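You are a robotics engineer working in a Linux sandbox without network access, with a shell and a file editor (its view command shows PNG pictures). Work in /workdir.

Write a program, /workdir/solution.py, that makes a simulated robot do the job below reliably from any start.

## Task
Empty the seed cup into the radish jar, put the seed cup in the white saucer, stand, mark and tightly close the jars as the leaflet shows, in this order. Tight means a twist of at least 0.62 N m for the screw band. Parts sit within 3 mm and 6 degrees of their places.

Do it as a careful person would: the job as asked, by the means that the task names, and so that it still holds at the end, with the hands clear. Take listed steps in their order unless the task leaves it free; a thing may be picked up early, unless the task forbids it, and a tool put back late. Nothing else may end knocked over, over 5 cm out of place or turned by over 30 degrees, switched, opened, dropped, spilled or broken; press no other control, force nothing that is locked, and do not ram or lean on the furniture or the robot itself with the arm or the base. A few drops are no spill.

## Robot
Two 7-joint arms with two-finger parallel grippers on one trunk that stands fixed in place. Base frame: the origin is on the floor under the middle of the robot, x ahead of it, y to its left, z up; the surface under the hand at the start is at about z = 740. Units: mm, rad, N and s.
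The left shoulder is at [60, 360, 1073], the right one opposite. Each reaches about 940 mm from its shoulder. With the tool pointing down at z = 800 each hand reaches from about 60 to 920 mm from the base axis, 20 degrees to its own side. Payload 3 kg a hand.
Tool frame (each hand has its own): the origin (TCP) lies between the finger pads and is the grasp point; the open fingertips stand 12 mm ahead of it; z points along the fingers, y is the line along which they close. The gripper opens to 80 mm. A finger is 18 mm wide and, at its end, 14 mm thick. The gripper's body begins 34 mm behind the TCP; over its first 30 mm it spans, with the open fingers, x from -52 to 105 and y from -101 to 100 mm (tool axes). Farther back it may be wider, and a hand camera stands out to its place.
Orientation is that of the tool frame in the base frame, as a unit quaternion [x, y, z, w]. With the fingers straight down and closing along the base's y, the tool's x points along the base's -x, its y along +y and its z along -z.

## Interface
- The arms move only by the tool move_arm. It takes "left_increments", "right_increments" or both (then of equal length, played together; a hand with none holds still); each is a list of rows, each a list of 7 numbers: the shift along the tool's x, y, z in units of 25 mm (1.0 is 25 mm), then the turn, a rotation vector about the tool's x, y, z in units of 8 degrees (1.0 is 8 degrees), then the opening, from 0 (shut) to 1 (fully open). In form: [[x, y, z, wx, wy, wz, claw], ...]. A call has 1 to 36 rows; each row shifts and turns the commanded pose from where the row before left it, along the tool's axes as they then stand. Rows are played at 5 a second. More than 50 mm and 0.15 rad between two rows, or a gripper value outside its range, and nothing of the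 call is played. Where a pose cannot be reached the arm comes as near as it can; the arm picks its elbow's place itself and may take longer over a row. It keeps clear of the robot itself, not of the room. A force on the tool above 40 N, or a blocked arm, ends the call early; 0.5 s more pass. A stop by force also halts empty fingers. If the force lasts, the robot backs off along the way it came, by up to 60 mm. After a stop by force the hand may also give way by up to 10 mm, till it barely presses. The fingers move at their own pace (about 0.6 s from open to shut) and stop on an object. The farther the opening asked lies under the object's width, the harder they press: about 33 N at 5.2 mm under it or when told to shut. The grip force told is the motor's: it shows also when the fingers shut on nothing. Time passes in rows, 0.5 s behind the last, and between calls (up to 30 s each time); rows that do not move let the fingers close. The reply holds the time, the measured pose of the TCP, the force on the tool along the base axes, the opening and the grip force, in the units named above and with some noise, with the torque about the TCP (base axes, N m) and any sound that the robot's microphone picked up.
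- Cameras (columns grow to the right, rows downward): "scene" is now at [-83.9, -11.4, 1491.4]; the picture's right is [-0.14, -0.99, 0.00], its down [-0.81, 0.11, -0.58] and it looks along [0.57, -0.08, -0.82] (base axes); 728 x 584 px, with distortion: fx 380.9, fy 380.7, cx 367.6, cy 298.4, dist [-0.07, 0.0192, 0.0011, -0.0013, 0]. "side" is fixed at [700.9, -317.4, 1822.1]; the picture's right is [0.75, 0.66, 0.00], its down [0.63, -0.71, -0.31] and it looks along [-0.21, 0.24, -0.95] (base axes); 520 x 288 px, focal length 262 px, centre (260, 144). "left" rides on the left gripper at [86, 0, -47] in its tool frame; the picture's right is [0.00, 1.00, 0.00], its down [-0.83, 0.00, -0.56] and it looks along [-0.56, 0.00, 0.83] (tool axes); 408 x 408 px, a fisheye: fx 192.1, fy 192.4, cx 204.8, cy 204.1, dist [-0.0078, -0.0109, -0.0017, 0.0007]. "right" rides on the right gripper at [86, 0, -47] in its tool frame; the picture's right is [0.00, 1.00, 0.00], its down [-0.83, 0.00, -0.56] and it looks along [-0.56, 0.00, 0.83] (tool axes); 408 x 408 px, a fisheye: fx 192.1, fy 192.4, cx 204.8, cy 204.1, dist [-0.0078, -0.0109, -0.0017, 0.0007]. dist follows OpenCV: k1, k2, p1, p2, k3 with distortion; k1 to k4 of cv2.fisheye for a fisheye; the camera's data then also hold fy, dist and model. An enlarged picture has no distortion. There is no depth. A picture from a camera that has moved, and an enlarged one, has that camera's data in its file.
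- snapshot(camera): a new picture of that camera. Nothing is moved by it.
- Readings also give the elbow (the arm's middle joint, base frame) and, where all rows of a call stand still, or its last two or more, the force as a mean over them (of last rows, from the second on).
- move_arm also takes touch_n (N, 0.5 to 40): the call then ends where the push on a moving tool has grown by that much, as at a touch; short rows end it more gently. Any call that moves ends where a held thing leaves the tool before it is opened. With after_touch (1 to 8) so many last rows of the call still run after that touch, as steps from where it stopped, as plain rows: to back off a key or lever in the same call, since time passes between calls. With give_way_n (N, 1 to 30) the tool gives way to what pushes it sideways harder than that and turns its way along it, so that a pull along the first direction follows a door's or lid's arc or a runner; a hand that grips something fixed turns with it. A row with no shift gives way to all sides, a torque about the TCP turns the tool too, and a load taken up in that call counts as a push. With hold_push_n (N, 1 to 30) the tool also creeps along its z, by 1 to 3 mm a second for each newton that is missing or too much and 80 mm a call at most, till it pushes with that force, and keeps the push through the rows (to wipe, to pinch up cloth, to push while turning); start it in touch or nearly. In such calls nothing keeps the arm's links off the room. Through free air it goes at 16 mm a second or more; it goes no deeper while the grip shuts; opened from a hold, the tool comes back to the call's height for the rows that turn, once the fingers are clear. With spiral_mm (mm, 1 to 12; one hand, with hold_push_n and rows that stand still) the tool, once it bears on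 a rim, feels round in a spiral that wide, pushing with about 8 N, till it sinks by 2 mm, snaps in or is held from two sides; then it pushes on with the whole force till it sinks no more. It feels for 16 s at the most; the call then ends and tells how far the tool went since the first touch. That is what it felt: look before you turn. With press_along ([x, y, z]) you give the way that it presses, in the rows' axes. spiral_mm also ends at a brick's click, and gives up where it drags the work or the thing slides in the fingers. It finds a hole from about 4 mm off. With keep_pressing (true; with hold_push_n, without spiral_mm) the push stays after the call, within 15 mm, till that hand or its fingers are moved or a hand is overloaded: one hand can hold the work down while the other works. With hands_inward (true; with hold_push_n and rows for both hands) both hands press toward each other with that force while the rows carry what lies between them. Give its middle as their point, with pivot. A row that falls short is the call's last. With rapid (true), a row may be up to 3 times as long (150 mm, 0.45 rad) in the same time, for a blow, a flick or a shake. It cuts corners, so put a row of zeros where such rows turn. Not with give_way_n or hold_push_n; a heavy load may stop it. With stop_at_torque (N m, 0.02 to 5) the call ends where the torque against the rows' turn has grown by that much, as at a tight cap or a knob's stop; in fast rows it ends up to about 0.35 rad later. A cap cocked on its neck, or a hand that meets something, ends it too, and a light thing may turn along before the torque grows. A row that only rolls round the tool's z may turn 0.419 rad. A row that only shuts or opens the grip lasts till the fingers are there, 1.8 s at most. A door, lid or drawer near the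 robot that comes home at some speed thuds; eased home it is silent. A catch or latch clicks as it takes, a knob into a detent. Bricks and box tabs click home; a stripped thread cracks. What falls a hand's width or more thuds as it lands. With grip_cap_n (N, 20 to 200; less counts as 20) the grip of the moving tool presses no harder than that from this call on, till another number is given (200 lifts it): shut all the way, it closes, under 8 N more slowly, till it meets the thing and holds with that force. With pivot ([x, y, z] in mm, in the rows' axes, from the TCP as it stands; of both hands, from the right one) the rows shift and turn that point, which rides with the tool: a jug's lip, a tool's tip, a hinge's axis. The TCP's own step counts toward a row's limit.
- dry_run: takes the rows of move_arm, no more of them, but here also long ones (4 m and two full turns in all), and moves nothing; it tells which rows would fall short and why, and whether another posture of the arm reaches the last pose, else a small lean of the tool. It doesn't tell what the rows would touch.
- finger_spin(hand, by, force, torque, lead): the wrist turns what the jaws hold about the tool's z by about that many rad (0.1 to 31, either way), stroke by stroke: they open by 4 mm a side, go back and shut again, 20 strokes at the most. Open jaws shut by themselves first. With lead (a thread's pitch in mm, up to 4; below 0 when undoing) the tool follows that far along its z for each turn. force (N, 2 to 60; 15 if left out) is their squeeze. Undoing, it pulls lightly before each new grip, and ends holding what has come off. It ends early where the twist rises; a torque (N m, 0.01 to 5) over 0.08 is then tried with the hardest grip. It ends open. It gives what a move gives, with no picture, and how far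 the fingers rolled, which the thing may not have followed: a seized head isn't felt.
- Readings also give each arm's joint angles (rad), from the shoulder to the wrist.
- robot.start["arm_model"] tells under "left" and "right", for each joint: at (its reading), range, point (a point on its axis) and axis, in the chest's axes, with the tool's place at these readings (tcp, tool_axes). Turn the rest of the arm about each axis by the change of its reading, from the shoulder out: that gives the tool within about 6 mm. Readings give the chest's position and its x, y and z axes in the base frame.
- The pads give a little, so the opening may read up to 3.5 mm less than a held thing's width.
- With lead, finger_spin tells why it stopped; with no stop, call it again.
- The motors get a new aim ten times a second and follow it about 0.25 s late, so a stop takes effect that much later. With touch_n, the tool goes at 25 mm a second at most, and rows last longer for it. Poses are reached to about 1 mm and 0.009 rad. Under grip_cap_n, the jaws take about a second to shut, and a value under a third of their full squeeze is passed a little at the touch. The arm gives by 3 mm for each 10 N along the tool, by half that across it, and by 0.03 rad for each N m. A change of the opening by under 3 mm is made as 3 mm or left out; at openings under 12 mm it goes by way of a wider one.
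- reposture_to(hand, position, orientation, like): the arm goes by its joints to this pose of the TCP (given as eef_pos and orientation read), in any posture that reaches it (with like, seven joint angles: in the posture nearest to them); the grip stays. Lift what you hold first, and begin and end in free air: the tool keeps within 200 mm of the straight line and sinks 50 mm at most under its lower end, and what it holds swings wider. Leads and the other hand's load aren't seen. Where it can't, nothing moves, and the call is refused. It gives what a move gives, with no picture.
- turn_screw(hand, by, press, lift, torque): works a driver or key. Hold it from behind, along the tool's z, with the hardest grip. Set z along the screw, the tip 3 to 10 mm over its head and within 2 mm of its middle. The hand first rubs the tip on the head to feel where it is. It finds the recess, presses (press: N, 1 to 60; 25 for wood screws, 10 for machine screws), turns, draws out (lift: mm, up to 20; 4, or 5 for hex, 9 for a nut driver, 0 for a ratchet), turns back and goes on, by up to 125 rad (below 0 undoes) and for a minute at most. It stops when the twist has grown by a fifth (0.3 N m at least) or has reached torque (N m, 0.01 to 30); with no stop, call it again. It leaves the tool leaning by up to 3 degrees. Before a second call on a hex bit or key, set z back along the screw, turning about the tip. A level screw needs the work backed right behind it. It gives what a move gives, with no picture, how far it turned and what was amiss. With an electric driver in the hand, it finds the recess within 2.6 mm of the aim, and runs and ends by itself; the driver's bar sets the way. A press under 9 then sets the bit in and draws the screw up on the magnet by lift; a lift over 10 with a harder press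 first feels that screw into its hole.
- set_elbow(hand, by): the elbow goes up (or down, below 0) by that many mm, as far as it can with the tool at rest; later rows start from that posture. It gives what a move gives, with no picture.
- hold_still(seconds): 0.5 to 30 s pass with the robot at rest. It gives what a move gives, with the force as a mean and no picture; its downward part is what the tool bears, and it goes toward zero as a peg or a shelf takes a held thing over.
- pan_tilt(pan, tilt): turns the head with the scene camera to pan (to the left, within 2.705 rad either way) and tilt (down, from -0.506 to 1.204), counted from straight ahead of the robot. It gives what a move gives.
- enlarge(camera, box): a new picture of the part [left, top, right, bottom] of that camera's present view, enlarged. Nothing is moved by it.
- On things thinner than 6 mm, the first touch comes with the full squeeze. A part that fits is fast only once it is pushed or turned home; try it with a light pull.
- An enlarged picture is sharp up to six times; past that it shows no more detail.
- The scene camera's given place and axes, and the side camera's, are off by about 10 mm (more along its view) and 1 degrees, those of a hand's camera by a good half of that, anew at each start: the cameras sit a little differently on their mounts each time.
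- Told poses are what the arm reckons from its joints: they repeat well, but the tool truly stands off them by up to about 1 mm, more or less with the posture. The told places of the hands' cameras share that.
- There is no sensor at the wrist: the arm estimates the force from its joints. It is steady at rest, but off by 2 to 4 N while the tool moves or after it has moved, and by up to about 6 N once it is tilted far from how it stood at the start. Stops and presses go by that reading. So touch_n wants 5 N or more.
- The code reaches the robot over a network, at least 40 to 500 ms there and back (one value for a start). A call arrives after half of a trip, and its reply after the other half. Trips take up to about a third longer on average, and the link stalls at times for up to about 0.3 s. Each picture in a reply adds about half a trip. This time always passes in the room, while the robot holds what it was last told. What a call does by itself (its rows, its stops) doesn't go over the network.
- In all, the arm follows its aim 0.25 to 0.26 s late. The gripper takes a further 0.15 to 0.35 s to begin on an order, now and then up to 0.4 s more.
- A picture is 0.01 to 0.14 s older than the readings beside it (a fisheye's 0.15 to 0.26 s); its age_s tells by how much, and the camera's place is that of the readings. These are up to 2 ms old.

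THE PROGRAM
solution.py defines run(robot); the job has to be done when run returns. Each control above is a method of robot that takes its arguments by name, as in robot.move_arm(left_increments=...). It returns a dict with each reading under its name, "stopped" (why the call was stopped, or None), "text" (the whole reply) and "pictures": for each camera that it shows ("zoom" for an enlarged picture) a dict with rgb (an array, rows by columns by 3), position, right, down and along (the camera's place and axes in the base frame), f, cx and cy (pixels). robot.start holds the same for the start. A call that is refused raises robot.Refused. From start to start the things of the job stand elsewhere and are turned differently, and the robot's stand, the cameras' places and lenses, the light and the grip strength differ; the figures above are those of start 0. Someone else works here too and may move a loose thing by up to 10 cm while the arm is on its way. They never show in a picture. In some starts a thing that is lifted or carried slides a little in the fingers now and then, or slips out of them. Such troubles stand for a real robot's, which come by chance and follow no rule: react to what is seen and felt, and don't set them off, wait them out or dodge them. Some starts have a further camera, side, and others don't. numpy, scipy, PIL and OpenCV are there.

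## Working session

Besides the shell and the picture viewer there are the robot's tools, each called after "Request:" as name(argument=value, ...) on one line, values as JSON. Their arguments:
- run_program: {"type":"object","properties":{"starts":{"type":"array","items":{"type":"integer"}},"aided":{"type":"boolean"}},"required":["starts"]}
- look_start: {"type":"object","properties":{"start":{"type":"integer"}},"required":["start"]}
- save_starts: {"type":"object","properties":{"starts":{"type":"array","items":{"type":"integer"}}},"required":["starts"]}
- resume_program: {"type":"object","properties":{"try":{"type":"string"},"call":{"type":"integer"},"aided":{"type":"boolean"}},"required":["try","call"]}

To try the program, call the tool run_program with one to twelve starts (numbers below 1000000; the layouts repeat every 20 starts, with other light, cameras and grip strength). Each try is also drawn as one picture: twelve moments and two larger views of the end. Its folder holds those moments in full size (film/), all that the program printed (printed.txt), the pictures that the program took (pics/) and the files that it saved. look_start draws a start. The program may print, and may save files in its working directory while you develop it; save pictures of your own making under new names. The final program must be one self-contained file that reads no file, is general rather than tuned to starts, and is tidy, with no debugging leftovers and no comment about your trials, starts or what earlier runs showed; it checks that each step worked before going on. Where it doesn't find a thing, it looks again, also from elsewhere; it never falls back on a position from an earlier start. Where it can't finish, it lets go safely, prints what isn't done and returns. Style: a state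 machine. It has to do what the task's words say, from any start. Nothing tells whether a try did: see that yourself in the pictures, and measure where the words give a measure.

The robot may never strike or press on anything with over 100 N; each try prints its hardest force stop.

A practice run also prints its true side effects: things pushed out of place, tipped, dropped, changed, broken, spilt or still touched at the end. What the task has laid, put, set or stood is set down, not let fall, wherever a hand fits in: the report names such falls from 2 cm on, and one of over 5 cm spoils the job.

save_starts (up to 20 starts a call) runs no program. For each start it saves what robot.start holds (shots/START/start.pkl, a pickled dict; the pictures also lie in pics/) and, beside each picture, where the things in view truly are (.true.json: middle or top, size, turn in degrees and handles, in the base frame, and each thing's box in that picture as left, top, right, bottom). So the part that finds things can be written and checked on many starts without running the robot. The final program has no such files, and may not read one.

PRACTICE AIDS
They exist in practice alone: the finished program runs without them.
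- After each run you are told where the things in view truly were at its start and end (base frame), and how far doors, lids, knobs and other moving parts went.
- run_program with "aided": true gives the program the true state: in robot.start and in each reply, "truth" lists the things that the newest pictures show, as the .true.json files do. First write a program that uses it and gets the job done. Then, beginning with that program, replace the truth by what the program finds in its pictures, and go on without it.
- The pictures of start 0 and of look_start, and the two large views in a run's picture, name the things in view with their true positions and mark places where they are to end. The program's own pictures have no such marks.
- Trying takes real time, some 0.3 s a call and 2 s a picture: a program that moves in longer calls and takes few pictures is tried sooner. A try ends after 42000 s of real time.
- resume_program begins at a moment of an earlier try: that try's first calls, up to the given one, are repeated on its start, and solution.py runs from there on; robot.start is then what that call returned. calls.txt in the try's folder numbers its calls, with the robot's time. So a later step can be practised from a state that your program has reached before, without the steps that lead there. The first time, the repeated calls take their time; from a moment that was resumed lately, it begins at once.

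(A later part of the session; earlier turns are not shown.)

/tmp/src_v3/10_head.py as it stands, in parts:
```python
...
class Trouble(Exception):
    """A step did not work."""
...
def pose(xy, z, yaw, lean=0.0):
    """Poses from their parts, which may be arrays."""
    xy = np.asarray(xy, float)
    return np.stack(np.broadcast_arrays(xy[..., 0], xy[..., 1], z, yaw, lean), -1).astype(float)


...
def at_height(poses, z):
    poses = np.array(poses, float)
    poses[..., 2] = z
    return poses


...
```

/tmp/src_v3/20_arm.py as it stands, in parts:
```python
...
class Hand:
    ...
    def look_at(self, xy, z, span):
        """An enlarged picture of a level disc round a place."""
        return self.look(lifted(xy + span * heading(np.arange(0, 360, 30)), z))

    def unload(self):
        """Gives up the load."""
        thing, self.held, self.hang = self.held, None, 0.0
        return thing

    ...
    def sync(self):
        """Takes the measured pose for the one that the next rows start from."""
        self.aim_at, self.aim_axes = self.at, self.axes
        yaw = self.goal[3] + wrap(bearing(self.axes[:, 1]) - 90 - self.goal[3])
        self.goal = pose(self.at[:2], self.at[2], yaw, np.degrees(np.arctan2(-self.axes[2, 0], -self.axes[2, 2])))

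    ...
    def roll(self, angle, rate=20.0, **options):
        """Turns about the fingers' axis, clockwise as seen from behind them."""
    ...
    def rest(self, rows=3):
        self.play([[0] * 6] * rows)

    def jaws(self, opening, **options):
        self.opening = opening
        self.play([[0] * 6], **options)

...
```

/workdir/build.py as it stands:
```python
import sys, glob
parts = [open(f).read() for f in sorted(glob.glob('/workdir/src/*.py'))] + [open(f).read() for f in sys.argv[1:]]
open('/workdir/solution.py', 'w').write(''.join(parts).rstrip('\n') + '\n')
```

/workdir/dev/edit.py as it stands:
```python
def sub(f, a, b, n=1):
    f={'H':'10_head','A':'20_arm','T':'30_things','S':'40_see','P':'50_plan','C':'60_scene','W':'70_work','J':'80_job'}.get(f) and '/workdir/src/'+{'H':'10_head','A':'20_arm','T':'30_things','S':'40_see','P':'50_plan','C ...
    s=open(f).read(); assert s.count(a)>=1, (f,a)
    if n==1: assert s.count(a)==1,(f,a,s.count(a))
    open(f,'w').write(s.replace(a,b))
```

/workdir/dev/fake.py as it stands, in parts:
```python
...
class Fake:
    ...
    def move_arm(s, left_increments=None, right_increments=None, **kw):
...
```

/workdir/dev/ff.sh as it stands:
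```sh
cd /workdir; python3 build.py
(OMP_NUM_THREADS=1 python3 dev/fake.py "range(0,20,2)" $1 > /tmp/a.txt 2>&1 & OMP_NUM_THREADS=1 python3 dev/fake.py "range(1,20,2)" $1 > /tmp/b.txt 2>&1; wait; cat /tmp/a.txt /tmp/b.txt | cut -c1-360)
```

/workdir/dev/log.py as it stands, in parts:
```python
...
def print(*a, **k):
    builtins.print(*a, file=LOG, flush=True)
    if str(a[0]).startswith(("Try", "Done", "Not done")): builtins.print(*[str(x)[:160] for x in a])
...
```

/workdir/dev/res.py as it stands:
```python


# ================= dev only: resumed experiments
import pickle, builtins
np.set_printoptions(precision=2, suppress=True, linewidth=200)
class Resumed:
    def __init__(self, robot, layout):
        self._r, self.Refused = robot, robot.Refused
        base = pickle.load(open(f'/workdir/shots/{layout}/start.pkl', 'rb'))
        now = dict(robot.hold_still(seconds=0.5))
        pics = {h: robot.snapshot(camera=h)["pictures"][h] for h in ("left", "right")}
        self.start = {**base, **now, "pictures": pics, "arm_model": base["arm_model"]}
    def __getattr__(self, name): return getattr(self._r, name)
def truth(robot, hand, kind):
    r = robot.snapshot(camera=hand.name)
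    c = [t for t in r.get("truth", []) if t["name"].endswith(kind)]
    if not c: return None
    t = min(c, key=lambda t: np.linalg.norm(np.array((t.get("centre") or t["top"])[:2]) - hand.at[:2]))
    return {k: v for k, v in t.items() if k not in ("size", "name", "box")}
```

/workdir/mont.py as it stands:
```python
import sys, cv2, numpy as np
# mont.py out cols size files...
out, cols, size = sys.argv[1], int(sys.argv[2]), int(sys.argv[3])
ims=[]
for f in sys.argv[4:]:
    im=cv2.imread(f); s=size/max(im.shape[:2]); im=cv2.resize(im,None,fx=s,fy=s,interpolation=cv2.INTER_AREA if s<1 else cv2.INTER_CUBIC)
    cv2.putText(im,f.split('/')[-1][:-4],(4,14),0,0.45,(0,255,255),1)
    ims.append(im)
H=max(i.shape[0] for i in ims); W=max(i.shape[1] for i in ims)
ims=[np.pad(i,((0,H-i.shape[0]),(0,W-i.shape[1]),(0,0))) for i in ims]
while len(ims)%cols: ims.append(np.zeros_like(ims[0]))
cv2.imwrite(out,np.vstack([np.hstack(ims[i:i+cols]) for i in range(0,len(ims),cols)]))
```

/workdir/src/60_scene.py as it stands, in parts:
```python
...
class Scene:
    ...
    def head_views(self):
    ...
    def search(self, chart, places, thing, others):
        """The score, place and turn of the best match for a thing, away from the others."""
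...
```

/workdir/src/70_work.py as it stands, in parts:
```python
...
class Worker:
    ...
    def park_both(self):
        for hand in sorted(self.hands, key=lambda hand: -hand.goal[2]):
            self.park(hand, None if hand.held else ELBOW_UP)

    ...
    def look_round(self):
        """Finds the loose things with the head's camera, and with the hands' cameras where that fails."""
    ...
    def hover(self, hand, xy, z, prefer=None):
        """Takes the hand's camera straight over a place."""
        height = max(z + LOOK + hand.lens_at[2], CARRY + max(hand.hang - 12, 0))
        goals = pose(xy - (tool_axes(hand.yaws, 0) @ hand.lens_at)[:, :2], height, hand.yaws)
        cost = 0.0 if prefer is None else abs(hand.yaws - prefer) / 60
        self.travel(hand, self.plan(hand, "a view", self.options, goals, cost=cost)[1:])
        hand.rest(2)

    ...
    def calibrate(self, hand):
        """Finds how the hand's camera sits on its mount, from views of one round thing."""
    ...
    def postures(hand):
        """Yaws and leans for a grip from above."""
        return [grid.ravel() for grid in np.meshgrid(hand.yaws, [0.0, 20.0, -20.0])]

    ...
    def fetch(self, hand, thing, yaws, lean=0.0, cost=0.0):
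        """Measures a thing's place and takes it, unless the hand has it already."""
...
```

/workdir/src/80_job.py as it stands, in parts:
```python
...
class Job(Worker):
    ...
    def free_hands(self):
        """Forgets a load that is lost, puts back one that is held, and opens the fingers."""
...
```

```bash
cd /workdir
cd dev && python3 - <<'E'
from edit import sub
sub('J','''        descent = before - hand.at[2]
        band.foot = max(band.foot - descent, BAND_HOME)
        hand.jaws(GRIP["band"][2])
        hand.go(at_height(hand.goal, band.top + 27), step=15)
        hand.roll(-STROKE)
        return descent > 0.8
''','''        after = hand.at[2]
        band.foot = max(after + 0.5 - GRIP["band"][0], BAND_HOME)
        hand.jaws(GRIP["band"][2])
        hand.go(at_height(hand.goal, band.top + 27), step=15)
        hand.roll(-STROKE)
        return before - after > 0.8
''')
sub('J','hand.go(pose(band.xy, band.top - 5, wound), step=5, touch_n=8)','hand.go(pose(band.xy, band.foot + GRIP["band"][0], wound), step=5, touch_n=8)')
sub('W','"closed jar": (110, 55.5','"closed jar": (111.5, 55.5')
sub('W',"the opening round it, the grip's limit.\n","the opening round it, the grip's limit.\n# A band is gripped by its upper part, as a fingertip can catch at its lower edge.\n")
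E
cd ..; grep -n -B8 -A6 "stopped" runs/020_start52/log.txt | cut -c1-260 | head -50; python3 - <<'E'
import glob,re,collections,numpy as np
S=collections.defaultdict(list)
for r in sorted(glob.glob('runs/019_*')+glob.glob('runs/020_*')):
    for l in open(r+'/log.txt'):
        m=re.search(r'sight ([a-z ]+) h (\d+) aside (\d+) score ([\d.-]+)',l)
        if m: S[m.group(1),'top' if int(m.group(2))>170 else 'near'].append(float(m.group(4)))
for k,v in sorted(S.items()): print(k,len(v),np.sort(v)[:12],np.median(v))
E
```

```text
35-[152 262s]    took mung jar yaw 0 own [ 0.6 -0.3] dz -48.0 tilt 0 gap 47.5 grip 37.4
36-[155 268s]   sight well h 262 aside 1 score 0.89 [624.   59.6] moved [0.8 0.8] dz -0.4 err None tilt None
37-[161 279s]    over mung jar yaw -45 own [0.5 0.2] dz -48.8 tilt 0 gap 47.5 grip 36.8
38-[162 284s]    landed [0.5 0.1 2.9] 
39-[167 289s]   sight jar h 195 aside 1 score 0.92 [624.4  58.5] moved [ 0.5 -1.1] dz 1.3 err [-0.6 -0.5] tilt 0
40-[167 289s] stand the lentil jar
41-[170 292s]   sight jar h 195 aside 1 score 0.87 [465.1 108.1] moved [-1.   1.2] dz 2.4 err [ 0.1 -0.9] tilt 0
42-[176 299s]   sight label h 97 aside 87 score 0.70 [466. 109.] moved [1.  0.8] dz -0.8 err [ 1. -0.] tilt 0
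43:   [178] stopped: stopped in row 1 (left hand): the force on the tool passed its limit at 41 N (the readings are from after the stop); the commanded pose is now the measured one
44-[181 305s]    took lentil jar yaw -45 own [-1.3 -0.3] dz -48.3 tilt 0 gap 47.5 grip 37.0
45-[184 310s]   sight well h 266 aside 1 score 0.90 [623.9 -26.5] moved [0.1 0.7] dz -0.9 err None tilt None
46-[190 319s]    over lentil jar yaw -90 own [-0.8 -0.6] dz -47.9 tilt 0 gap 47.5 grip 37.0
47-[191 325s]    landed [ 0.  -0.2  2.8] 
48-[196 330s]   sight jar h 195 aside 1 score 0.92 [623.6 -26.4] moved [-0.3  0.1] dz 1.3 err [-0.4 -1.4] tilt 0
49-[196 330s] put a screen on the radish jar
('band', 'near') 34 [0.03 0.63 0.68 0.68 0.69 0.71 0.71 0.75 0.75 0.76 0.77 0.77] 0.775
('band', 'top') 66 [0.04 0.4  0.41 0.41 0.41 0.79 0.8  0.8  0.81 0.81 0.81 0.81] 0.85
('closed jar', 'near') 12 [0.67 0.68 0.7  0.7  0.71 0.71 0.71 0.72 0.74 0.74 0.76 0.78] 0.71
('closed jar', 'top') 24 [0.81 0.82 0.83 0.84 0.84 0.84 0.84 0.84 0.84 0.84 0.84 0.84] 0.84
('cup', 'near') 25 [0.79 0.8  0.82 0.82 0.82 0.83 0.84 0.86 0.86 0.86 0.86 0.86] 0.86
('cup', 'top') 39 [0.86 0.86 0.87 0.87 0.87 0.87 0.88 0.88 0.88 0.88 0.88 0.88] 0.89
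('jar', 'near') 27 [0.32 0.36 0.37 0.39 0.4  0.4  0.4  0.41 0.41 0.43 0.43 0.46] 0.48
('jar', 'top') 116 [0.79 0.81 0.81 0.81 0.81 0.82 0.82 0.84 0.84 0.84 0.85 0.85] 0.91
('label', 'near') 20 [0.66 0.68 0.7  0.7  0.7  0.71 0.71 0.71 0.72 0.72 0.72 0.73] 0.72
('marker', 'top') 54 [0.43 0.44 0.47 0.48 0.48 0.49 0.52 0.52 0.53 0.53 0.54 0.54] 0.585
('saucer', 'near') 11 [0.44 0.53 0.63 0.65 0.65 0.66 0.67 0.67 0.67 0.68 0.71] 0.66
('saucer', 'top') 30 [0.87 0.87 0.87 0.88 0.88 0.88 0.88 0.88 0.89 0.89 0.89 0.89] 0.89
('screen', 'near') 25 [0.13 0.75 0.78 0.78 0.78 0.78 0.79 0.79 0.79 0.8  0.81 0.81] 0.82
('screen', 'top') 75 [0.2  0.84 0.86 0.86 0.87 0.88 0.88 0.88 0.88 0.88 0.89 0.89] 0.91
('slot', 'top') 24 [0.29 0.3  0.3  0.32 0.32 0.46 0.65 0.66 0.66 0.66 0.67 0.67] 0.67
('well', 'top') 38 [0.83 0.83 0.84 0.84 0.84 0.84 0.84 0.85 0.85 0.85 0.85 0.86] 0.87
```

```bash
cd /workdir/dev && python3 - <<'E'
from edit import sub
sub('W','''            if score < CLEAR_SCORE:
                break
''','''            if score < {"marker": CLEAR_SCORE, "slot": 0.5}.get(kind, SURE_SCORE):
                break
''')
sub('W','''CLEAR_SCORE = 0.35  # the least score of an outline that is there
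''','''CLEAR_SCORE, SURE_SCORE = 0.35, 0.55  # the least score of an outline seen aslant, and from straight above
''')
sub('W','''            if score < CLEAR_SCORE:
                raise Trouble(f"the {thing} is not seen where it was")''','''            if score < SURE_SCORE:
                raise Trouble(f"the {thing} is not seen where it was")''')
sub('J','if score < 0.5:\n            raise Trouble("the stand is not','if score < 0.5:\n            raise Trouble("the stand is not')
E
cd ..; sed -n 174,181p runs/020_start52/calls.txt | tr '\n' ';'; grep -h "took .* jar " runs/019_*/log.txt runs/020_*/log.txt | grep -v closed | sed 's/.*dz/dz/' | awk '{print $2, $6}' | sort -n | tr '\n' ';'
cat > solution.py <<'E'
import numpy as np
np.set_printoptions(precision=1, suppress=True)
def run(robot):
    last = {}
    def play(rows, claw, **k):
        last.update(robot.move_arm(left_increments=[list(r) + [claw / 80] for r in rows], **k))
    def say(tag): print(tag, np.array(last["left_eef_pos"]), "F", np.array(last["left_contact_force"]), "gap", last["left_finger_gap"], (last["stopped"] or "")[30:90])
    play([[0] * 6], 0, grip_cap_n=200); say("shut"); play([[0] * 6] * 2, 0); say("rest"); play([[0] * 6], 66); say("open")
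    now = 0
    for up in (6, 4, 3, 2, 1, 0, -1, -2, -3):
        play([[0, 0, (now - up) / 25, 0, 0, 0]], 66); now = up; f = last["left_contact_force"][2]
        play([[0] * 6], 0); say(f"{up} {f}"); play([[0] * 6], 66)
    robot.enlarge(camera="scene", box=[250, 250, 400, 400])
E
```

```text
174 298.3 s move_arm;175 299.1 s move_arm;176 299.3 s enlarge;177 301.2 s move_arm;178 302.4 s move_arm;179 303.4 s move_arm;180 304.7 s move_arm;181 304.8 s enlarge;-48.4 48.8;-48.3 47.5;-48.2 47.5;-48.2 47.7;-48.1 48.3;-48.0 47.5;-47.9 48.6;-47.9 48.6;-47.9 48.8;-47.8 47.6;-47.8 48.6;-47.7 47.9;-47.7 48.0;-47.7 49.0;-47.5 47.5;-47.5 47.5;-47.5 47.6;-47.5 47.7;-47.5 48.2;-47.3 48.5;-47.2 48.4;-47.1 48.4;-47.1 49.0;-47.0 47.7;-46.9 49.0;-46.9 49.0;-46.8 47.8;-46.8 49.0;-46.7 48.0;-46.6 48.6;-45.9 48.5;
```

Request:
resume_program(try="020_start52", call=177, aided=true)

```text
start 52: the program ran to its end; ended at 340 s after 31 calls; force stops 1, the hardest at 41 N; side effects: none; picture: runs/033_start52/film.png
truly, at the start (base frame, mm): seed cup middle [523.0, 266.0, 763.0], turned -142.0 degrees; radish jar middle [697.0, 255.0, 798.0], turned -13.0 degrees; cup saucer top [518.0, 399.0, 750.0], turned 171.0 degrees; wooden jar stand middle [614.0, 45.0, 757.0], turned -85.0 degrees; radish marker middle [698.0, -329.0, 770.0], turned -87.0 degrees; sprouting screen middle [467.0, -187.0, 752.0], turned 55.0 degrees; mung jar middle [634.0, 454.0, 799.0], turned 175.0 degrees; mung marker middle [689.0, -169.0, 770.0], turned -87.0 degrees; sprouting screen middle [494.0, -260.0, 752.0], turned -87.0 degrees; lentil jar middle [465.0, 109.0, 792.0], turned 61.0 degrees; lentil marker middle [694.0, -249.0, 770.0], turned -87.0 degrees; sprouting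 screen middle [498.0, -328.0, 752.0], turned 112.0 degrees; screw band middle [589.0, -153.0, 756.0], turned -131.0 degrees; screw band middle [635.0, -244.0, 756.0], turned -10.0 degrees; screw band middle [594.0, -343.0, 756.0], turned 93.0 degrees; jar board middle [611.0, 350.0, 745.0], turned -87.0 degrees
truly, at the end (base frame, mm): seed cup middle [517.0, 398.0, 767.0], turned 144.0 degrees; radish jar middle [624.0, 145.0, 804.0], turned -14.0 degrees; cup saucer top [518.0, 399.0, 750.0], turned 171.0 degrees; wooden jar stand middle [611.0, 60.0, 757.0], turned -90.0 degrees; radish marker middle [698.0, -329.0, 770.0], turned -87.0 degrees; sprouting screen middle [467.0, -187.0, 752.0], turned 55.0 degrees; mung jar middle [625.0, 59.0, 804.0], turned 134.0 degrees; mung marker middle [689.0, -169.0, 770.0], turned -87.0 degrees; sprouting screen middle [494.0, -260.0, 752.0], turned -87.0 degrees; lentil jar middle [465.0, 109.0, 792.0], turned 58.0 degrees; lentil marker middle [694.0, -249.0, 770.0], turned -87.0 degrees; sprouting screen middle [498.0, -328.0, 752.0], turned 112.0 degrees; screw band middle [589.0, -153.0, 756.0], turned -131.0 degrees; screw band middle [635.0, -244.0, 756.0], turned -10.0 degrees; screw band middle [594.0, -343.0, 756.0], turned 93.0 degrees; jar board middle [611.0, 350.0, 745.0], turned -87.0 degrees
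shut [465.7 107.8 840.7] F [-2.7  1.4  4.8] gap 47.5 the force on the tool passed its limit at 41 N (the readings
rest [465.7 107.7 840.7] F [-2.1  0.9  2.4] gap 47.5 
open [465.7 107.7 840.6] F [-1.6  0.3  2. ] gap 65.5 
6 0.1 [465.5 107.6 846.6] F [-1.  -0.4  0.2] gap 47.5 
4 0.7 [465.6 107.6 844.7] F [-1.7  0.4  0.7] gap 47.5 
3 1.4 [466.  107.5 843.6] F [-1.1 -0.6  1.5] gap 47.5 
2 1.5 [466.1 107.1 843. ] F [-1.4 -0.8  2.2] gap 47.5 
1 2.1 [466.2 108.1 841.7] F [-1.5 -0.1  2.2] gap 47.5 
0 2.3 [465.8 108.  841.1] F [-1.   0.3  2. ] gap 47.5 
-1 2.0 [465.8 108.4 839.9] F [-1.5  0.8  5.6] gap 47.7 
-2 2.2 [465.9 107.8 840.5] F [-2.5  0.2  5.4] gap 47.7 
-3 1.8 [466.3 107.6 840.2] F [-4.   1.7  8.2] gap 47.7
```

```bash
cd /workdir
cd dev && python3 - <<'E'
from edit import sub
sub('W','"jar": (98, 48.8,','"jar": (102.5, 48.3,')
E
cd .. && timeout 570 bash dev/ff.sh | awk '{print $1, $2, $NF}' | tr '\n' ';'; python3 build.py dev/log.py
```

```text
0 857s Done.;2 818s Done.;4 883s Done.;6 842s Done.;8 897s Done.;10 876s Done.;12 845s Done.;14 882s Done.;16 840s Done.;18 887s Done.;1 874s Done.;3 852s Done.;5 848s Done.;7 856s Done.;9 840s Done.;11 833s Done.;13 853s Done.;15 813s Done.;17 860s Done.;19 881s Done.;
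```

Request:
run_program(starts=[55,56,57,58,59,69,65,68], aided=true)

```text
start 55: the program ran to its end; ended at 1412 s after 748 calls; force stops 0; side effects: none; picture: runs/034_start55/film.png
truly, at the start (base frame, mm): seed cup middle [462.0, 130.0, 757.0], turned -146.0 degrees; radish jar middle [676.0, 299.0, 798.0], turned 0.0 degrees; cup saucer top [518.0, 339.0, 750.0], turned -172.0 degrees; wooden jar stand middle [552.0, -12.0, 757.0], turned -2.0 degrees; radish marker middle [687.0, -412.0, 770.0], turned -93.0 degrees; sprouting screen middle [487.0, -253.0, 752.0], turned -65.0 degrees; mung jar middle [697.0, 395.0, 798.0], turned -113.0 degrees; mung marker middle [694.0, -252.0, 770.0], turned -93.0 degrees; sprouting screen middle [491.0, -323.0, 752.0], turned -93.0 degrees; lentil jar middle [629.0, 215.0, 798.0], turned -16.0 degrees; lentil marker middle [691.0, -332.0, 770.0], turned -93.0 degrees; sprouting screen middle [471.0, -427.0, 752.0], turned -2.0 degrees; screw band middle [590.0, -239.0, 756.0], turned 87.0 degrees; screw band middle [602.0, -344.0, 756.0], turned -178.0 degrees; screw band middle [582.0, -415.0, 756.0], turned 87.0 degrees; copper coil middle [885.0, 225.0, 1485.0], turned 90.0 degrees
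truly, at the end (base frame, mm): seed cup middle [519.0, 339.0, 767.0], turned 18.0 degrees; radish jar middle [468.0, 5.0, 804.0], turned -23.0 degrees; cup saucer top [518.0, 339.0, 750.0], turned -172.0 degrees; wooden jar stand middle [553.0, -12.0, 757.0], turned -2.0 degrees; radish marker middle [465.0, -50.0, 776.0], turned 179.0 degrees; sprouting screen middle [469.0, 5.0, 857.0], turned -89.0 degrees; mung jar middle [553.0, 2.0, 804.0], turned -13.0 degrees; mung marker middle [552.0, -54.0, 776.0], turned -1.0 degrees; sprouting screen middle [640.0, -1.0, 857.0], turned -25.0 degrees; lentil jar middle [640.0, 0.0, 804.0], turned 52.0 degrees; lentil marker middle [638.0, -56.0, 776.0], turned 179.0 degrees; sprouting screen middle [553.0, 2.0, 857.0], turned 68.0 degrees; screw band middle [468.0, 5.0, 856.0], turned 86.0 degrees; screw band middle [640.0, 0.0, 856.0], turned -7.0 degrees; screw band middle [553.0, 2.0, 856.0], turned 169.0 degrees; white saucer middle [518.0, 339.0, 753.0], turned -172.0 degrees
Done.

start 56: the program ran to its end; ended at 1383 s after 846 calls; force stops 0; side effects: none; picture: runs/034_start56/film.png
truly, at the start (base frame, mm): seed cup middle [533.0, 291.0, 763.0], turned -22.0 degrees; radish jar middle [717.0, 346.0, 798.0], turned -89.0 degrees; cup saucer top [617.0, 424.0, 750.0], turned 8.0 degrees; wooden jar stand middle [705.0, 46.0, 757.0], turned 86.0 degrees; radish marker middle [739.0, -358.0, 770.0], turned -92.0 degrees; sprouting screen middle [544.0, -184.0, 752.0], turned -92.0 degrees; mung jar middle [744.0, 448.0, 799.0], turned 161.0 degrees; mung marker middle [744.0, -198.0, 770.0], turned -92.0 degrees; sprouting screen middle [539.0, -249.0, 752.0], turned 96.0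 degrees; lentil jar middle [756.0, 261.0, 798.0], turned 74.0 degrees; lentil marker middle [741.0, -278.0, 770.0], turned -92.0 degrees; sprouting screen middle [547.0, -369.0, 752.0], turned -74.0 degrees; screw band middle [639.0, -187.0, 756.0], turned 88.0 degrees; screw band middle [636.0, -275.0, 756.0], turned 88.0 degrees; screw band middle [659.0, -367.0, 756.0], turned 155.0 degrees
truly, at the end (base frame, mm): seed cup middle [616.0, 423.0, 767.0], turned -157.0 degrees; radish jar middle [618.0, 115.0, 804.0], turned 7.0 degrees; cup saucer top [617.0, 424.0, 750.0], turned 8.0 degrees; wooden jar stand middle [670.0, 45.0, 757.0], turned -45.0 degrees; radish marker middle [579.0, 76.0, 776.0], turned -46.0 degrees; sprouting screen middle [681.0, 54.0, 857.0], turned 23.0 degrees; mung jar middle [681.0, 54.0, 804.0], turned -86.0 degrees; mung marker middle [640.0, 16.0, 776.0], turned -45.0 degrees; sprouting screen middle [739.0, -5.0, 857.0], turned -163.0 degrees; lentil jar middle [739.0, -6.0, 804.0], turned 85.0 degrees; lentil marker middle [700.0, -45.0, 776.0], turned -45.0 degrees; sprouting screen middle [618.0, 115.0, 857.0], turned 68.0 degrees; screw band middle [681.0, 54.0, 856.0], turned -163.0 degrees; screw band middle [618.0, 115.0, 856.0], turned -80.0 degrees; screw band middle [739.0, -6.0, 856.0], turned 10.0 degrees; white saucer middle [617.0, 424.0, 753.0], turned 8.0 degrees
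Trying to put the seed cup in the saucer: the cup is not in the middle of the saucer
Trying to put a band on the lentil jar: no band is seen where it was
Done.

start 57: the program ran to its end; ended at 1805 s after 1009 calls; force stops 0; side effects: none; picture: runs/034_start57/film.png
truly, at the start (base frame, mm): seed cup middle [505.0, 43.0, 757.0], turned -5.0 degrees; radish jar middle [558.0, 152.0, 792.0], turned 162.0 degrees; cup saucer top [621.0, 414.0, 750.0], turned -177.0 degrees; wooden jar stand middle [712.0, 35.0, 757.0], turned -94.0 degrees; radish marker middle [760.0, -377.0, 770.0], turned -85.0 degrees; sprouting screen middle [537.0, -216.0, 752.0], turned 35.0 degrees; mung jar middle [715.0, 433.0, 798.0], turned -90.0 degrees; mung marker middle [745.0, -217.0, 770.0], turned -85.0 degrees; sprouting screen middle [526.0, -311.0, 752.0], turned 50.0 degrees; lentil jar middle [732.0, 296.0, 798.0], turned 128.0 degrees; lentil marker middle [752.0, -297.0, 770.0], turned -85.0 degrees; sprouting screen middle [562.0, -404.0, 752.0], turned -85.0 degrees; screw band middle [639.0, -219.0, 756.0], turned 95.0 degrees; screw band middle [648.0, -307.0, 756.0], turned 95.0 degrees; screw band middle [656.0, -395.0, 756.0], turned 95.0 degrees
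truly, at the end (base frame, mm): seed cup middle [621.0, 413.0, 767.0], turned -66.0 degrees; radish jar middle [684.0, 100.0, 804.0], turned -101.0 degrees; cup saucer top [621.0, 414.0, 750.0], turned -178.0 degrees; wooden jar stand middle [670.0, 15.0, 757.0], turned -90.0 degrees; radish marker middle [628.0, 101.0, 776.0], turned -90.0 degrees; sprouting screen middle [684.0, 99.0, 857.0], turned -155.0 degrees; mung jar middle [684.0, 15.0, 804.0], turned 50.0 degrees; mung marker middle [628.0, 15.0, 776.0], turned -90.0 degrees; sprouting screen middle [684.0, -70.0, 857.0], turned 179.0 degrees; lentil jar middle [684.0, -70.0, 804.0], turned -56.0 degrees; lentil marker middle [628.0, -71.0, 776.0], turned -90.0 degrees; sprouting screen middle [683.0, 14.0, 857.0], turned 38.0 degrees; screw band middle [684.0, 100.0, 856.0], turned -121.0 degrees; screw band middle [684.0, 15.0, 856.0], turned -71.0 degrees; screw band middle [684.0, -70.0, 856.0], turned -101.0 degrees; white saucer middle [621.0, 414.0, 753.0], turned -178.0 degrees
Trying to put a band on the radish jar: the band stops 11 mm over its seat
Done.

start 58: the program ran to its end; ended at 1208 s after 800 calls; force stops 0; side effects: none; picture: runs/034_start58/film.png
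truly, at the start (base frame, mm): seed cup middle [621.0, 259.0, 763.0], turned -12.0 degrees; radish jar middle [603.0, 129.0, 792.0], turned 96.0 degrees; cup saucer top [687.0, 367.0, 750.0], turned 48.0 degrees; wooden jar stand middle [728.0, 39.0, 757.0], turned -91.0 degrees; radish marker middle [845.0, -345.0, 770.0], turned -90.0 degrees; sprouting screen middle [645.0, -177.0, 752.0], turned -90.0 degrees; mung jar middle [834.0, 378.0, 798.0], turned -55.0 degrees; mung marker middle [845.0, -185.0, 770.0], turned -90.0 degrees; sprouting screen middle [645.0, -265.0, 752.0], turned -90.0 degrees; lentil jar middle [815.0, 257.0, 798.0], turned -90.0 degrees; lentil marker middle [845.0, -265.0, 770.0], turned -90.0 degrees; sprouting screen middle [634.0, -349.0, 752.0], turned -180.0 degrees; screw band middle [764.0, -168.0, 756.0], turned 21.0 degrees; screw band middle [736.0, -246.0, 756.0], turned 89.0 degrees; screw band middle [766.0, -347.0, 756.0], turned -71.0 degrees
truly, at the end (base frame, mm): seed cup middle [687.0, 365.0, 767.0], turned 138.0 degrees; radish jar middle [676.0, 117.0, 804.0], turned -155.0 degrees; cup saucer top [687.0, 367.0, 750.0], turned 48.0 degrees; wooden jar stand middle [686.0, 30.0, 757.0], turned -75.0 degrees; radish marker middle [623.0, 102.0, 776.0], turned -73.0 degrees; sprouting screen middle [723.0, -51.0, 857.0], turned 41.0 degrees; mung jar middle [699.0, 35.0, 804.0], turned 13.0 degrees; mung marker middle [645.0, 19.0, 776.0], turned -74.0 degrees; sprouting screen middle [698.0, 34.0, 857.0], turned 22.0 degrees; lentil jar middle [723.0, -50.0, 804.0], turned 27.0 degrees; lentil marker middle [668.0, -64.0, 776.0], turned -73.0 degrees; sprouting screen middle [676.0, 117.0, 857.0], turned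 20.0 degrees; screw band middle [699.0, 35.0, 856.0], turned 147.0 degrees; screw band middle [676.0, 117.0, 856.0], turned -85.0 degrees; screw band middle [723.0, -50.0, 856.0], turned 108.0 degrees; white saucer middle [687.0, 367.0, 753.0], turned 48.0 degrees
Trying to put a band on the lentil jar: the right hand was stopped in row 6 (right hand): the held thing left the tool; the commanded pose is now the measured o
Done.

start 59: the program ran to its end; ended at 1165 s after 752 calls; force stops 0; side effects: none; picture: runs/034_start59/film.png
truly, at the start (base frame, mm): seed cup middle [531.0, 210.0, 763.0], turned -120.0 degrees; radish jar middle [639.0, 234.0, 798.0], turned 3.0 degrees; cup saucer top [525.0, 300.0, 750.0], turned -90.0 degrees; wooden jar stand middle [598.0, -81.0, 757.0], turned 157.0 degrees; radish marker middle [682.0, -446.0, 770.0], turned -92.0 degrees; sprouting screen middle [482.0, -253.0, 752.0], turned -159.0 degrees; mung jar middle [694.0, 326.0, 798.0], turned -86.0 degrees; mung marker middle [689.0, -286.0, 770.0], turned -92.0 degrees; sprouting screen middle [486.0, -358.0, 752.0], turned -92.0 degrees; lentil jar middle [506.0, 76.0, 792.0], turned 75.0 degrees; lentil marker middle [685.0, -366.0, 770.0], turned -92.0 degrees; sprouting screen middle [482.0, -446.0, 752.0], turned -92.0 degrees; screw band middle [615.0, -299.0, 756.0], turned 60.0 degrees; screw band middle [570.0, -379.0, 756.0], turned -93.0 degrees; screw band middle [577.0, -449.0, 756.0], turned 88.0 degrees; band board middle [585.0, -362.0, 754.0], turned -92.0 degrees
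truly, at the end (base frame, mm): seed cup middle [524.0, 300.0, 767.0], turned -89.0 degrees; radish jar middle [639.0, 41.0, 804.0], turned 70.0 degrees; cup saucer top [525.0, 300.0, 750.0], turned -90.0 degrees; wooden jar stand middle [625.0, -45.0, 757.0], turned -90.0 degrees; radish marker middle [583.0, 41.0, 776.0], turned 90.0 degrees; sprouting screen middle [639.0, -45.0, 857.0], turned -107.0 degrees; mung jar middle [640.0, -45.0, 804.0], turned -17.0 degrees; mung marker middle [583.0, -46.0, 776.0], turned -90.0 degrees; sprouting screen middle [639.0, 42.0, 857.0], turned -100.0 degrees; lentil jar middle [640.0, -132.0, 804.0], turned 156.0 degrees; lentil marker middle [584.0, -131.0, 776.0], turned -90.0 degrees; sprouting screen middle [640.0, -131.0, 857.0], turned -25.0 degrees; screw band middle [640.0, -132.0, 856.0], turned -150.0 degrees; screw band middle [639.0, 41.0, 856.0], turned 140.0 degrees; screw band middle [640.0, -45.0, 856.0], turned 146.0 degrees; white saucer middle [525.0, 300.0, 753.0], turned -90.0 degrees
Trying to tighten the mung jar: the right hand was stopped in row 4 (right hand): the held thing left the tool; the commanded pose is now the measured one
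Done.

start 69: the program ran to its end; ended at 421 s after 182 calls; force stops 0; side effects: none; picture: runs/034_start69/film.png
truly, at the start (base frame, mm): seed cup middle [539.0, 325.0, 763.0], turned 166.0 degrees; radish jar middle [497.0, 77.0, 792.0], turned -26.0 degrees; cup saucer top [561.0, 436.0, 750.0], turned -85.0 degrees; wooden jar stand middle [676.0, 48.0, 757.0], turned 95.0 degrees; radish marker middle [695.0, -345.0, 770.0], turned -90.0 degrees; sprouting screen middle [495.0, -177.0, 752.0], turned -90.0 degrees; mung jar middle [717.0, 435.0, 799.0], turned 67.0 degrees; mung marker middle [695.0, -185.0, 770.0], turned -90.0 degrees; sprouting screen middle [495.0, -265.0, 752.0], turned -90.0 degrees; lentil jar middle [654.0, 326.0, 798.0], turned 74.0 degrees; lentil marker middle [695.0, -265.0, 770.0], turned -90.0 degrees; sprouting screen middle [524.0, -343.0, 752.0], turned -94.0 degrees; screw band middle [590.0, -177.0, 756.0], turned 90.0 degrees; screw band middle [650.0, -263.0, 756.0], turned 175.0 degrees; screw band middle [645.0, -366.0, 756.0], turned 15.0 degrees; band board middle [595.0, -265.0, 754.0], turned -90.0 degrees
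truly, at the end (base frame, mm): seed cup middle [560.0, 437.0, 767.0], turned 136.0 degrees; radish jar middle [477.0, 153.0, 769.0], turned 16.0 degrees; cup saucer top [561.0, 436.0, 750.0], turned -85.0 degrees; wooden jar stand middle [670.0, 45.0, 757.0], turned -45.0 degrees; radish marker middle [695.0, -345.0, 770.0], turned -90.0 degrees; sprouting screen middle [495.0, -177.0, 752.0], turned -90.0 degrees; mung jar middle [717.0, 435.0, 799.0], turned 67.0 degrees; mung marker middle [695.0, -185.0, 770.0], turned -90.0 degrees; sprouting screen middle [495.0, -265.0, 752.0], turned -90.0 degrees; lentil jar middle [654.0, 326.0, 798.0], turned 74.0 degrees; lentil marker middle [695.0, -265.0, 770.0], turned -90.0 degrees; sprouting screen middle [524.0, -343.0, 752.0], turned -94.0 degrees; screw band middle [590.0, -177.0, 756.0], turned 90.0 degrees; screw band middle [650.0, -263.0, 756.0], turned 175.0 degrees; screw band middle [645.0, -366.0, 756.0], turned 15.0 degrees; white saucer middle [561.0, 436.0, 753.0], turned -85.0 degrees
Trying to bring the stand within reach: the left hand was stopped in row 7 (left hand): the held thing left the tool; the commanded pose is now the measured one
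Trying to stand the radish jar: the left hand was stopped in row 3 (left hand): the held thing left the tool; the commanded pose is now the measured one
Trying to stand the radish jar: no jar is seen where it was
Trying to stand the radish jar: no jar is seen where it was
Trying to stand the radish jar: no jar is seen where it was
Trying to stand the radish jar: no jar is seen where it was
Not done: stand the radish jar; stand the mung jar; stand the lentil jar; put a screen on the radish jar; put a screen on the mung jar; put a screen on the lent

start 65: the program ran to its end; ended at 1268 s after 798 calls; force stops 0; side effects: none; picture: runs/034_start65/film.png
truly, at the start (base frame, mm): seed cup middle [574.0, 101.0, 757.0], turned 46.0 degrees; radish jar middle [632.0, 296.0, 798.0], turned -164.0 degrees; cup saucer top [520.0, 307.0, 750.0], turned -90.0 degrees; wooden jar stand middle [556.0, -97.0, 757.0], turned -180.0 degrees; radish marker middle [669.0, -452.0, 770.0], turned -102.0 degrees; sprouting screen middle [494.0, -247.0, 752.0], turned -161.0 degrees; mung jar middle [717.0, 396.0, 798.0], turned 120.0 degrees; mung marker middle [702.0, -295.0, 770.0], turned -102.0 degrees; sprouting screen middle [490.0, -332.0, 752.0], turned -102.0 degrees; lentil jar middle [647.0, 211.0, 798.0], turned -11.0 degrees; lentil marker middle [686.0, -373.0, 770.0], turned -102.0 degrees; sprouting screen middle [472.0, -418.0, 752.0], turned -102.0 degrees; screw band middle [615.0, -258.0, 756.0], turned 95.0 degrees; screw band middle [616.0, -347.0, 756.0], turned -171.0 degrees; screw band middle [565.0, -438.0, 756.0], turned 78.0 degrees; band board middle [588.0, -352.0, 754.0], turned -102.0 degrees
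truly, at the end (base frame, mm): seed cup middle [518.0, 306.0, 767.0], turned -14.0 degrees; radish jar middle [640.0, 43.0, 804.0], turned -81.0 degrees; cup saucer top [520.0, 307.0, 750.0], turned -90.0 degrees; wooden jar stand middle [626.0, -44.0, 757.0], turned -90.0 degrees; radish marker middle [584.0, 43.0, 776.0], turned 90.0 degrees; sprouting screen middle [639.0, 43.0, 857.0], turned -35.0 degrees; mung jar middle [639.0, -44.0, 804.0], turned -179.0 degrees; mung marker middle [583.0, -43.0, 776.0], turned -91.0 degrees; sprouting screen middle [638.0, -131.0, 857.0], turned -40.0 degrees; lentil jar middle [639.0, -130.0, 804.0], turned 31.0 degrees; lentil marker middle [584.0, -129.0, 776.0], turned -90.0 degrees; sprouting screen middle [639.0, -44.0, 857.0], turned -41.0 degrees; screw band middle [640.0, 43.0, 856.0], turned -153.0 degrees; screw band middle [639.0, -130.0, 856.0], turned -33.0 degrees; screw band middle [639.0, -44.0, 856.0], turned 147.0 degrees; white saucer middle [520.0, 307.0, 753.0], turned -90.0 degrees
Trying to put a band on the lentil jar: no band is seen where it was
Done.

start 68: the program ran to its end; ended at 1324 s after 790 calls; force stops 0; side effects: none; picture: runs/034_start68/film.png
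truly, at the start (base frame, mm): seed cup middle [590.0, 159.0, 757.0], turned -172.0 degrees; radish jar middle [820.0, 350.0, 798.0], turned -89.0 degrees; cup saucer top [665.0, 380.0, 750.0], turned -179.0 degrees; wooden jar stand middle [794.0, 59.0, 757.0], turned 6.0 degrees; radish marker middle [833.0, -378.0, 770.0], turned -96.0 degrees; sprouting screen middle [631.0, -204.0, 752.0], turned -129.0 degrees; mung jar middle [775.0, 450.0, 798.0], turned 56.0 degrees; mung marker middle [849.0, -218.0, 770.0], turned -96.0 degrees; sprouting screen middle [642.0, -279.0, 752.0], turned -96.0 degrees; lentil jar middle [600.0, 65.0, 792.0], turned 80.0 degrees; lentil marker middle [841.0, -298.0, 770.0], turned -96.0 degrees; sprouting screen middle [634.0, -366.0, 752.0], turned -96.0 degrees; screw band middle [767.0, -199.0, 756.0], turned 156.0 degrees; screw band middle [737.0, -288.0, 756.0], turned 84.0 degrees; screw band middle [728.0, -375.0, 756.0], turned 84.0 degrees
truly, at the end (base frame, mm): seed cup middle [664.0, 379.0, 767.0], turned -6.0 degrees; radish jar middle [675.0, 117.0, 804.0], turned 151.0 degrees; cup saucer top [665.0, 380.0, 750.0], turned -179.0 degrees; wooden jar stand middle [684.0, 30.0, 757.0], turned -76.0 degrees; radish marker middle [622.0, 103.0, 776.0], turned -76.0 degrees; sprouting screen middle [718.0, -50.0, 857.0], turned 49.0 degrees; mung jar middle [696.0, 32.0, 804.0], turned 108.0 degrees; mung marker middle [644.0, 20.0, 776.0], turned -76.0 degrees; sprouting screen middle [676.0, 117.0, 857.0], turned 39.0 degrees; lentil jar middle [718.0, -51.0, 804.0], turned -98.0 degrees; lentil marker middle [665.0, -63.0, 776.0], turned -76.0 degrees; sprouting screen middle [697.0, 33.0, 857.0], turned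 16.0 degrees; screw band middle [718.0, -51.0, 856.0], turned -2.0 degrees; screw band middle [675.0, 117.0, 856.0], turned -152.0 degrees; screw band middle [696.0, 32.0, 856.0], turned -168.0 degrees; white saucer middle [665.0, 380.0, 753.0], turned -179.0 degrees
Trying to empty the seed cup into the radish jar: no jar is seen where it was
Done.
```

```bash
cd /workdir
grep -n "bring the stand" -A40 runs/034_start69/log.txt | cut -c1-220 | head -44; python3 mont.py pics/m.png 3 426 $(ls runs/034_start69/film/*.png | sed -n '7,12p')
```

```text
21:[81 173s] bring the stand within reach
22-   [99] heard: thud
23-   [99] stopped: stopped in row 7 (left hand): the held thing left the tool; the commanded pose is now the measured one
24:Trying to bring the stand within reach: the left hand was stopped in row 7 (left hand): the held thing left the tool; the commanded pose is now the measured one
25:[105 231s] bring the stand within reach
26-[126 303s]    landed [-0.2  0.4  0.9] 
27-[131 310s] stand the radish jar
28-[134 314s]   sight jar h 195 aside 1 score 0.81 [495.5  76.7] moved [-0.  -0.1] dz 2.3 err [-1.5 -0.3] tilt 0
29-[139 321s]   sight label h 102 aside 92 score 0.75 [495.6  77.1] moved [0.1 0.5] dz 0.3 err [-1.4  0.1] tilt 0
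30-[144 328s]    took radish jar yaw -135 own [-0.6  0.5] dz -50.1 tilt 0 gap 48.4 grip 28.7
31-   [145] stopped: stopped in row 3 (left hand): the held thing left the tool; the commanded pose is now the measured one
32-Trying to stand the radish jar: the left hand was stopped in row 3 (left hand): the held thing left the tool; the commanded pose is now the measured one
33-[152 339s] stand the radish jar
34-[155 354s]   sight jar h 195 aside 1 score 0.38 [541.7 425.7] moved [ 5.4 19.8] dz 0.6 err [-112.3   99.7] tilt 0
35-Trying to stand the radish jar: no jar is seen where it was
36-[160 359s] stand the radish jar
37-[163 374s]   sight jar h 195 aside 1 score 0.38 [541.6 426.1] moved [ 5.3 20.2] dz -0.9 err [-112.4  100.1] tilt 0
38-Trying to stand the radish jar: no jar is seen where it was
39-[168 380s] stand the radish jar
40-[171 395s]   sight jar h 195 aside 1 score 0.39 [541.6 426.4] moved [ 5.2 20.5] dz 0.6 err [-112.4  100.4] tilt 0
41-Trying to stand the radish jar: no jar is seen where it was
42-[176 400s] stand the radish jar
43-[179 415s]   sight jar h 195 aside 0 score 0.38 [541.8 425.4] moved [ 5.5 19.5] dz 1.7 err [-112.2   99.4] tilt 0
44-Trying to stand the radish jar: no jar is seen where it was
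45-Not done: stand the radish jar; stand the mung jar; stand the lentil jar; put a screen on the radish jar; put a screen on the mung jar; put a screen on the lentil jar; put a band on the radish jar; put a band on the m
46-[182 420s] end
```

View /workdir/pics/m.png

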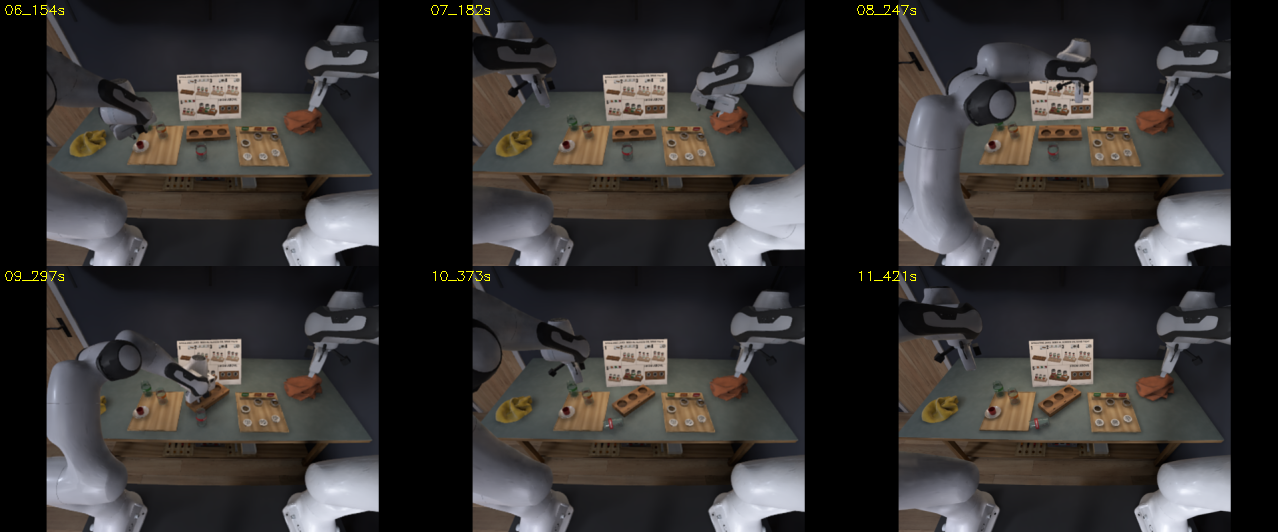

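```bash
cd /workdir
cat > dev/e7.py <<'E'

def run(robot):
    robot = Resumed(robot, 9)
    job = Job(robot); sc = job.scene; out = []
    for h, yaw in ((job.left, -60), (job.right, 60)): h.goal[3] = yaw; h.sync()
    job.look_round(); job.calibrate(job.right); job.calibrate(job.left)
    def shots(hand, name, xy):
        job.park_both(); r = robot.enlarge(camera="scene", box=[100, 100, 630, 480])
        t = [t for t in r["truth"] if t["name"] == name]
        if t: xy = np.array(t[0]["centre"][:2])
        head = sc.head_views(); vs = []
        for z, span in ((900, 170), (765, 85)):
            job.hover(hand, xy, z); v = hand.look_at(xy, 765, span); vs.append(v)
        t = [t for t in robot.snapshot(camera=hand.name)["truth"] if t["name"] == name]
        print(name, t and {k: t[0][k] for k in ("centre", "yaw", "tilt", "foot_top_z")}, flush=True)
        out.append(dict(name=name, truth=t, head=[v.__dict__ for v in head], views=[v.__dict__ for v in vs])); pickle.dump(out, open("lying.pkl", "wb"))
    def drop(hand, thing, rise, *args):
        try:
            job.fetch(hand, thing, *args)
            up = hand.aim_axes.T @ [0, 0, rise / 2 / 25]
            robot.move_arm(**{hand.name + "_increments": [[*up, 0, 0, 0, 0], [*up, 0, 0, 0, 0], [*up, 0, 0, 0, (hand.width + 6) / 80], [*up, 0, 0, 0, (hand.width + 6) / 80]]})
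            hand.opening = hand.width + 11; hand.unload(); hand.rest(); hand.sync()
        except Trouble as e:
            print(e); job.free_hands()
    shots(job.left, "radish jar", np.array([477, 153]))
    for seed, rise in zip(SEEDS, (10, 16, 22)):
        drop(job.right, sc.markers[seed], rise, np.array([0.0, 180.0]), MARKER_LEAN); shots(job.right, seed + " marker", sc.markers[seed].xy)
    for seed, rise in (("mung", 30), ("lentil", 40)):
        drop(job.left, sc.jars[seed], rise, *job.postures(job.left)); shots(job.left, seed + " jar", sc.jars[seed].xy)
E
python3 build.py dev/res.py dev/e7.py
```

```text
(no output)
```

Request:
resume_program(try="034_start69", call=150, aided=true)

```text
start 69: the program ran to its end; ended at 614 s after 179 calls; force stops 0; side effects: none; picture: runs/035_start69/film.png
truly, at the start (base frame, mm): seed cup middle [539.0, 325.0, 763.0], turned 166.0 degrees; radish jar middle [497.0, 77.0, 792.0], turned -26.0 degrees; cup saucer top [561.0, 436.0, 750.0], turned -85.0 degrees; wooden jar stand middle [676.0, 48.0, 757.0], turned 95.0 degrees; radish marker middle [695.0, -345.0, 770.0], turned -90.0 degrees; sprouting screen middle [495.0, -177.0, 752.0], turned -90.0 degrees; mung jar middle [717.0, 435.0, 799.0], turned 67.0 degrees; mung marker middle [695.0, -185.0, 770.0], turned -90.0 degrees; sprouting screen middle [495.0, -265.0, 752.0], turned -90.0 degrees; lentil jar middle [654.0, 326.0, 798.0], turned 74.0 degrees; lentil marker middle [695.0, -265.0, 770.0], turned -90.0 degrees; sprouting screen middle [524.0, -343.0, 752.0], turned -94.0 degrees; screw band middle [590.0, -177.0, 756.0], turned 90.0 degrees; screw band middle [650.0, -263.0, 756.0], turned 175.0 degrees;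 screw band middle [645.0, -366.0, 756.0], turned 15.0 degrees; band board middle [595.0, -265.0, 754.0], turned -90.0 degrees
truly, at the end (base frame, mm): seed cup middle [560.0, 437.0, 767.0], turned 136.0 degrees; radish jar middle [477.0, 153.0, 769.0], turned 16.0 degrees; cup saucer top [561.0, 436.0, 750.0], turned -85.0 degrees; wooden jar stand middle [670.0, 45.0, 757.0], turned -45.0 degrees; radish marker middle [695.0, -345.0, 770.0], turned -90.0 degrees; sprouting screen middle [495.0, -177.0, 752.0], turned -90.0 degrees; mung jar middle [717.0, 435.0, 798.0], turned 67.0 degrees; mung marker middle [695.0, -185.0, 770.0], turned -90.0 degrees; sprouting screen middle [495.0, -265.0, 752.0], turned -90.0 degrees; lentil jar middle [654.0, 326.0, 798.0], turned 74.0 degrees; lentil marker middle [695.0, -264.0, 770.0], turned -90.0 degrees; sprouting screen middle [524.0, -343.0, 752.0], turned -94.0 degrees; screw band middle [590.0, -177.0, 756.0], turned 90.0 degrees; screw band middle [650.0, -263.0, 756.0], turned 175.0 degrees; screw band middle [645.0, -366.0, 756.0], turned 15.0 degrees; jar board middle [595.0, 345.0, 745.0], turned -90.0 degrees
radish jar {'centre': [477.0, 153.0, 769.0], 'yaw': 16.0, 'tilt': 90, 'foot_top_z': [728.0, 810.0]}
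radish marker {'centre': [695.0, -345.0, 770.0], 'yaw': -90.0, 'tilt': 0, 'foot_top_z': [746.0, 794.0]}
mung marker {'centre': [695.0, -185.0, 770.0], 'yaw': -90.0, 'tilt': 0, 'foot_top_z': [746.0, 794.0]}
lentil marker {'centre': [695.0, -264.0, 770.0], 'yaw': -90.0, 'tilt': 0, 'foot_top_z': [746.0, 794.0]}
mung jar {'centre': [717.0, 435.0, 798.0], 'yaw': 67.0, 'tilt': 0, 'foot_top_z': [746.0, 851.0]}
lentil jar {'centre': [654.0, 326.0, 798.0], 'yaw': 74.0, 'tilt': 0, 'foot_top_z': [746.0, 851.0]}
```

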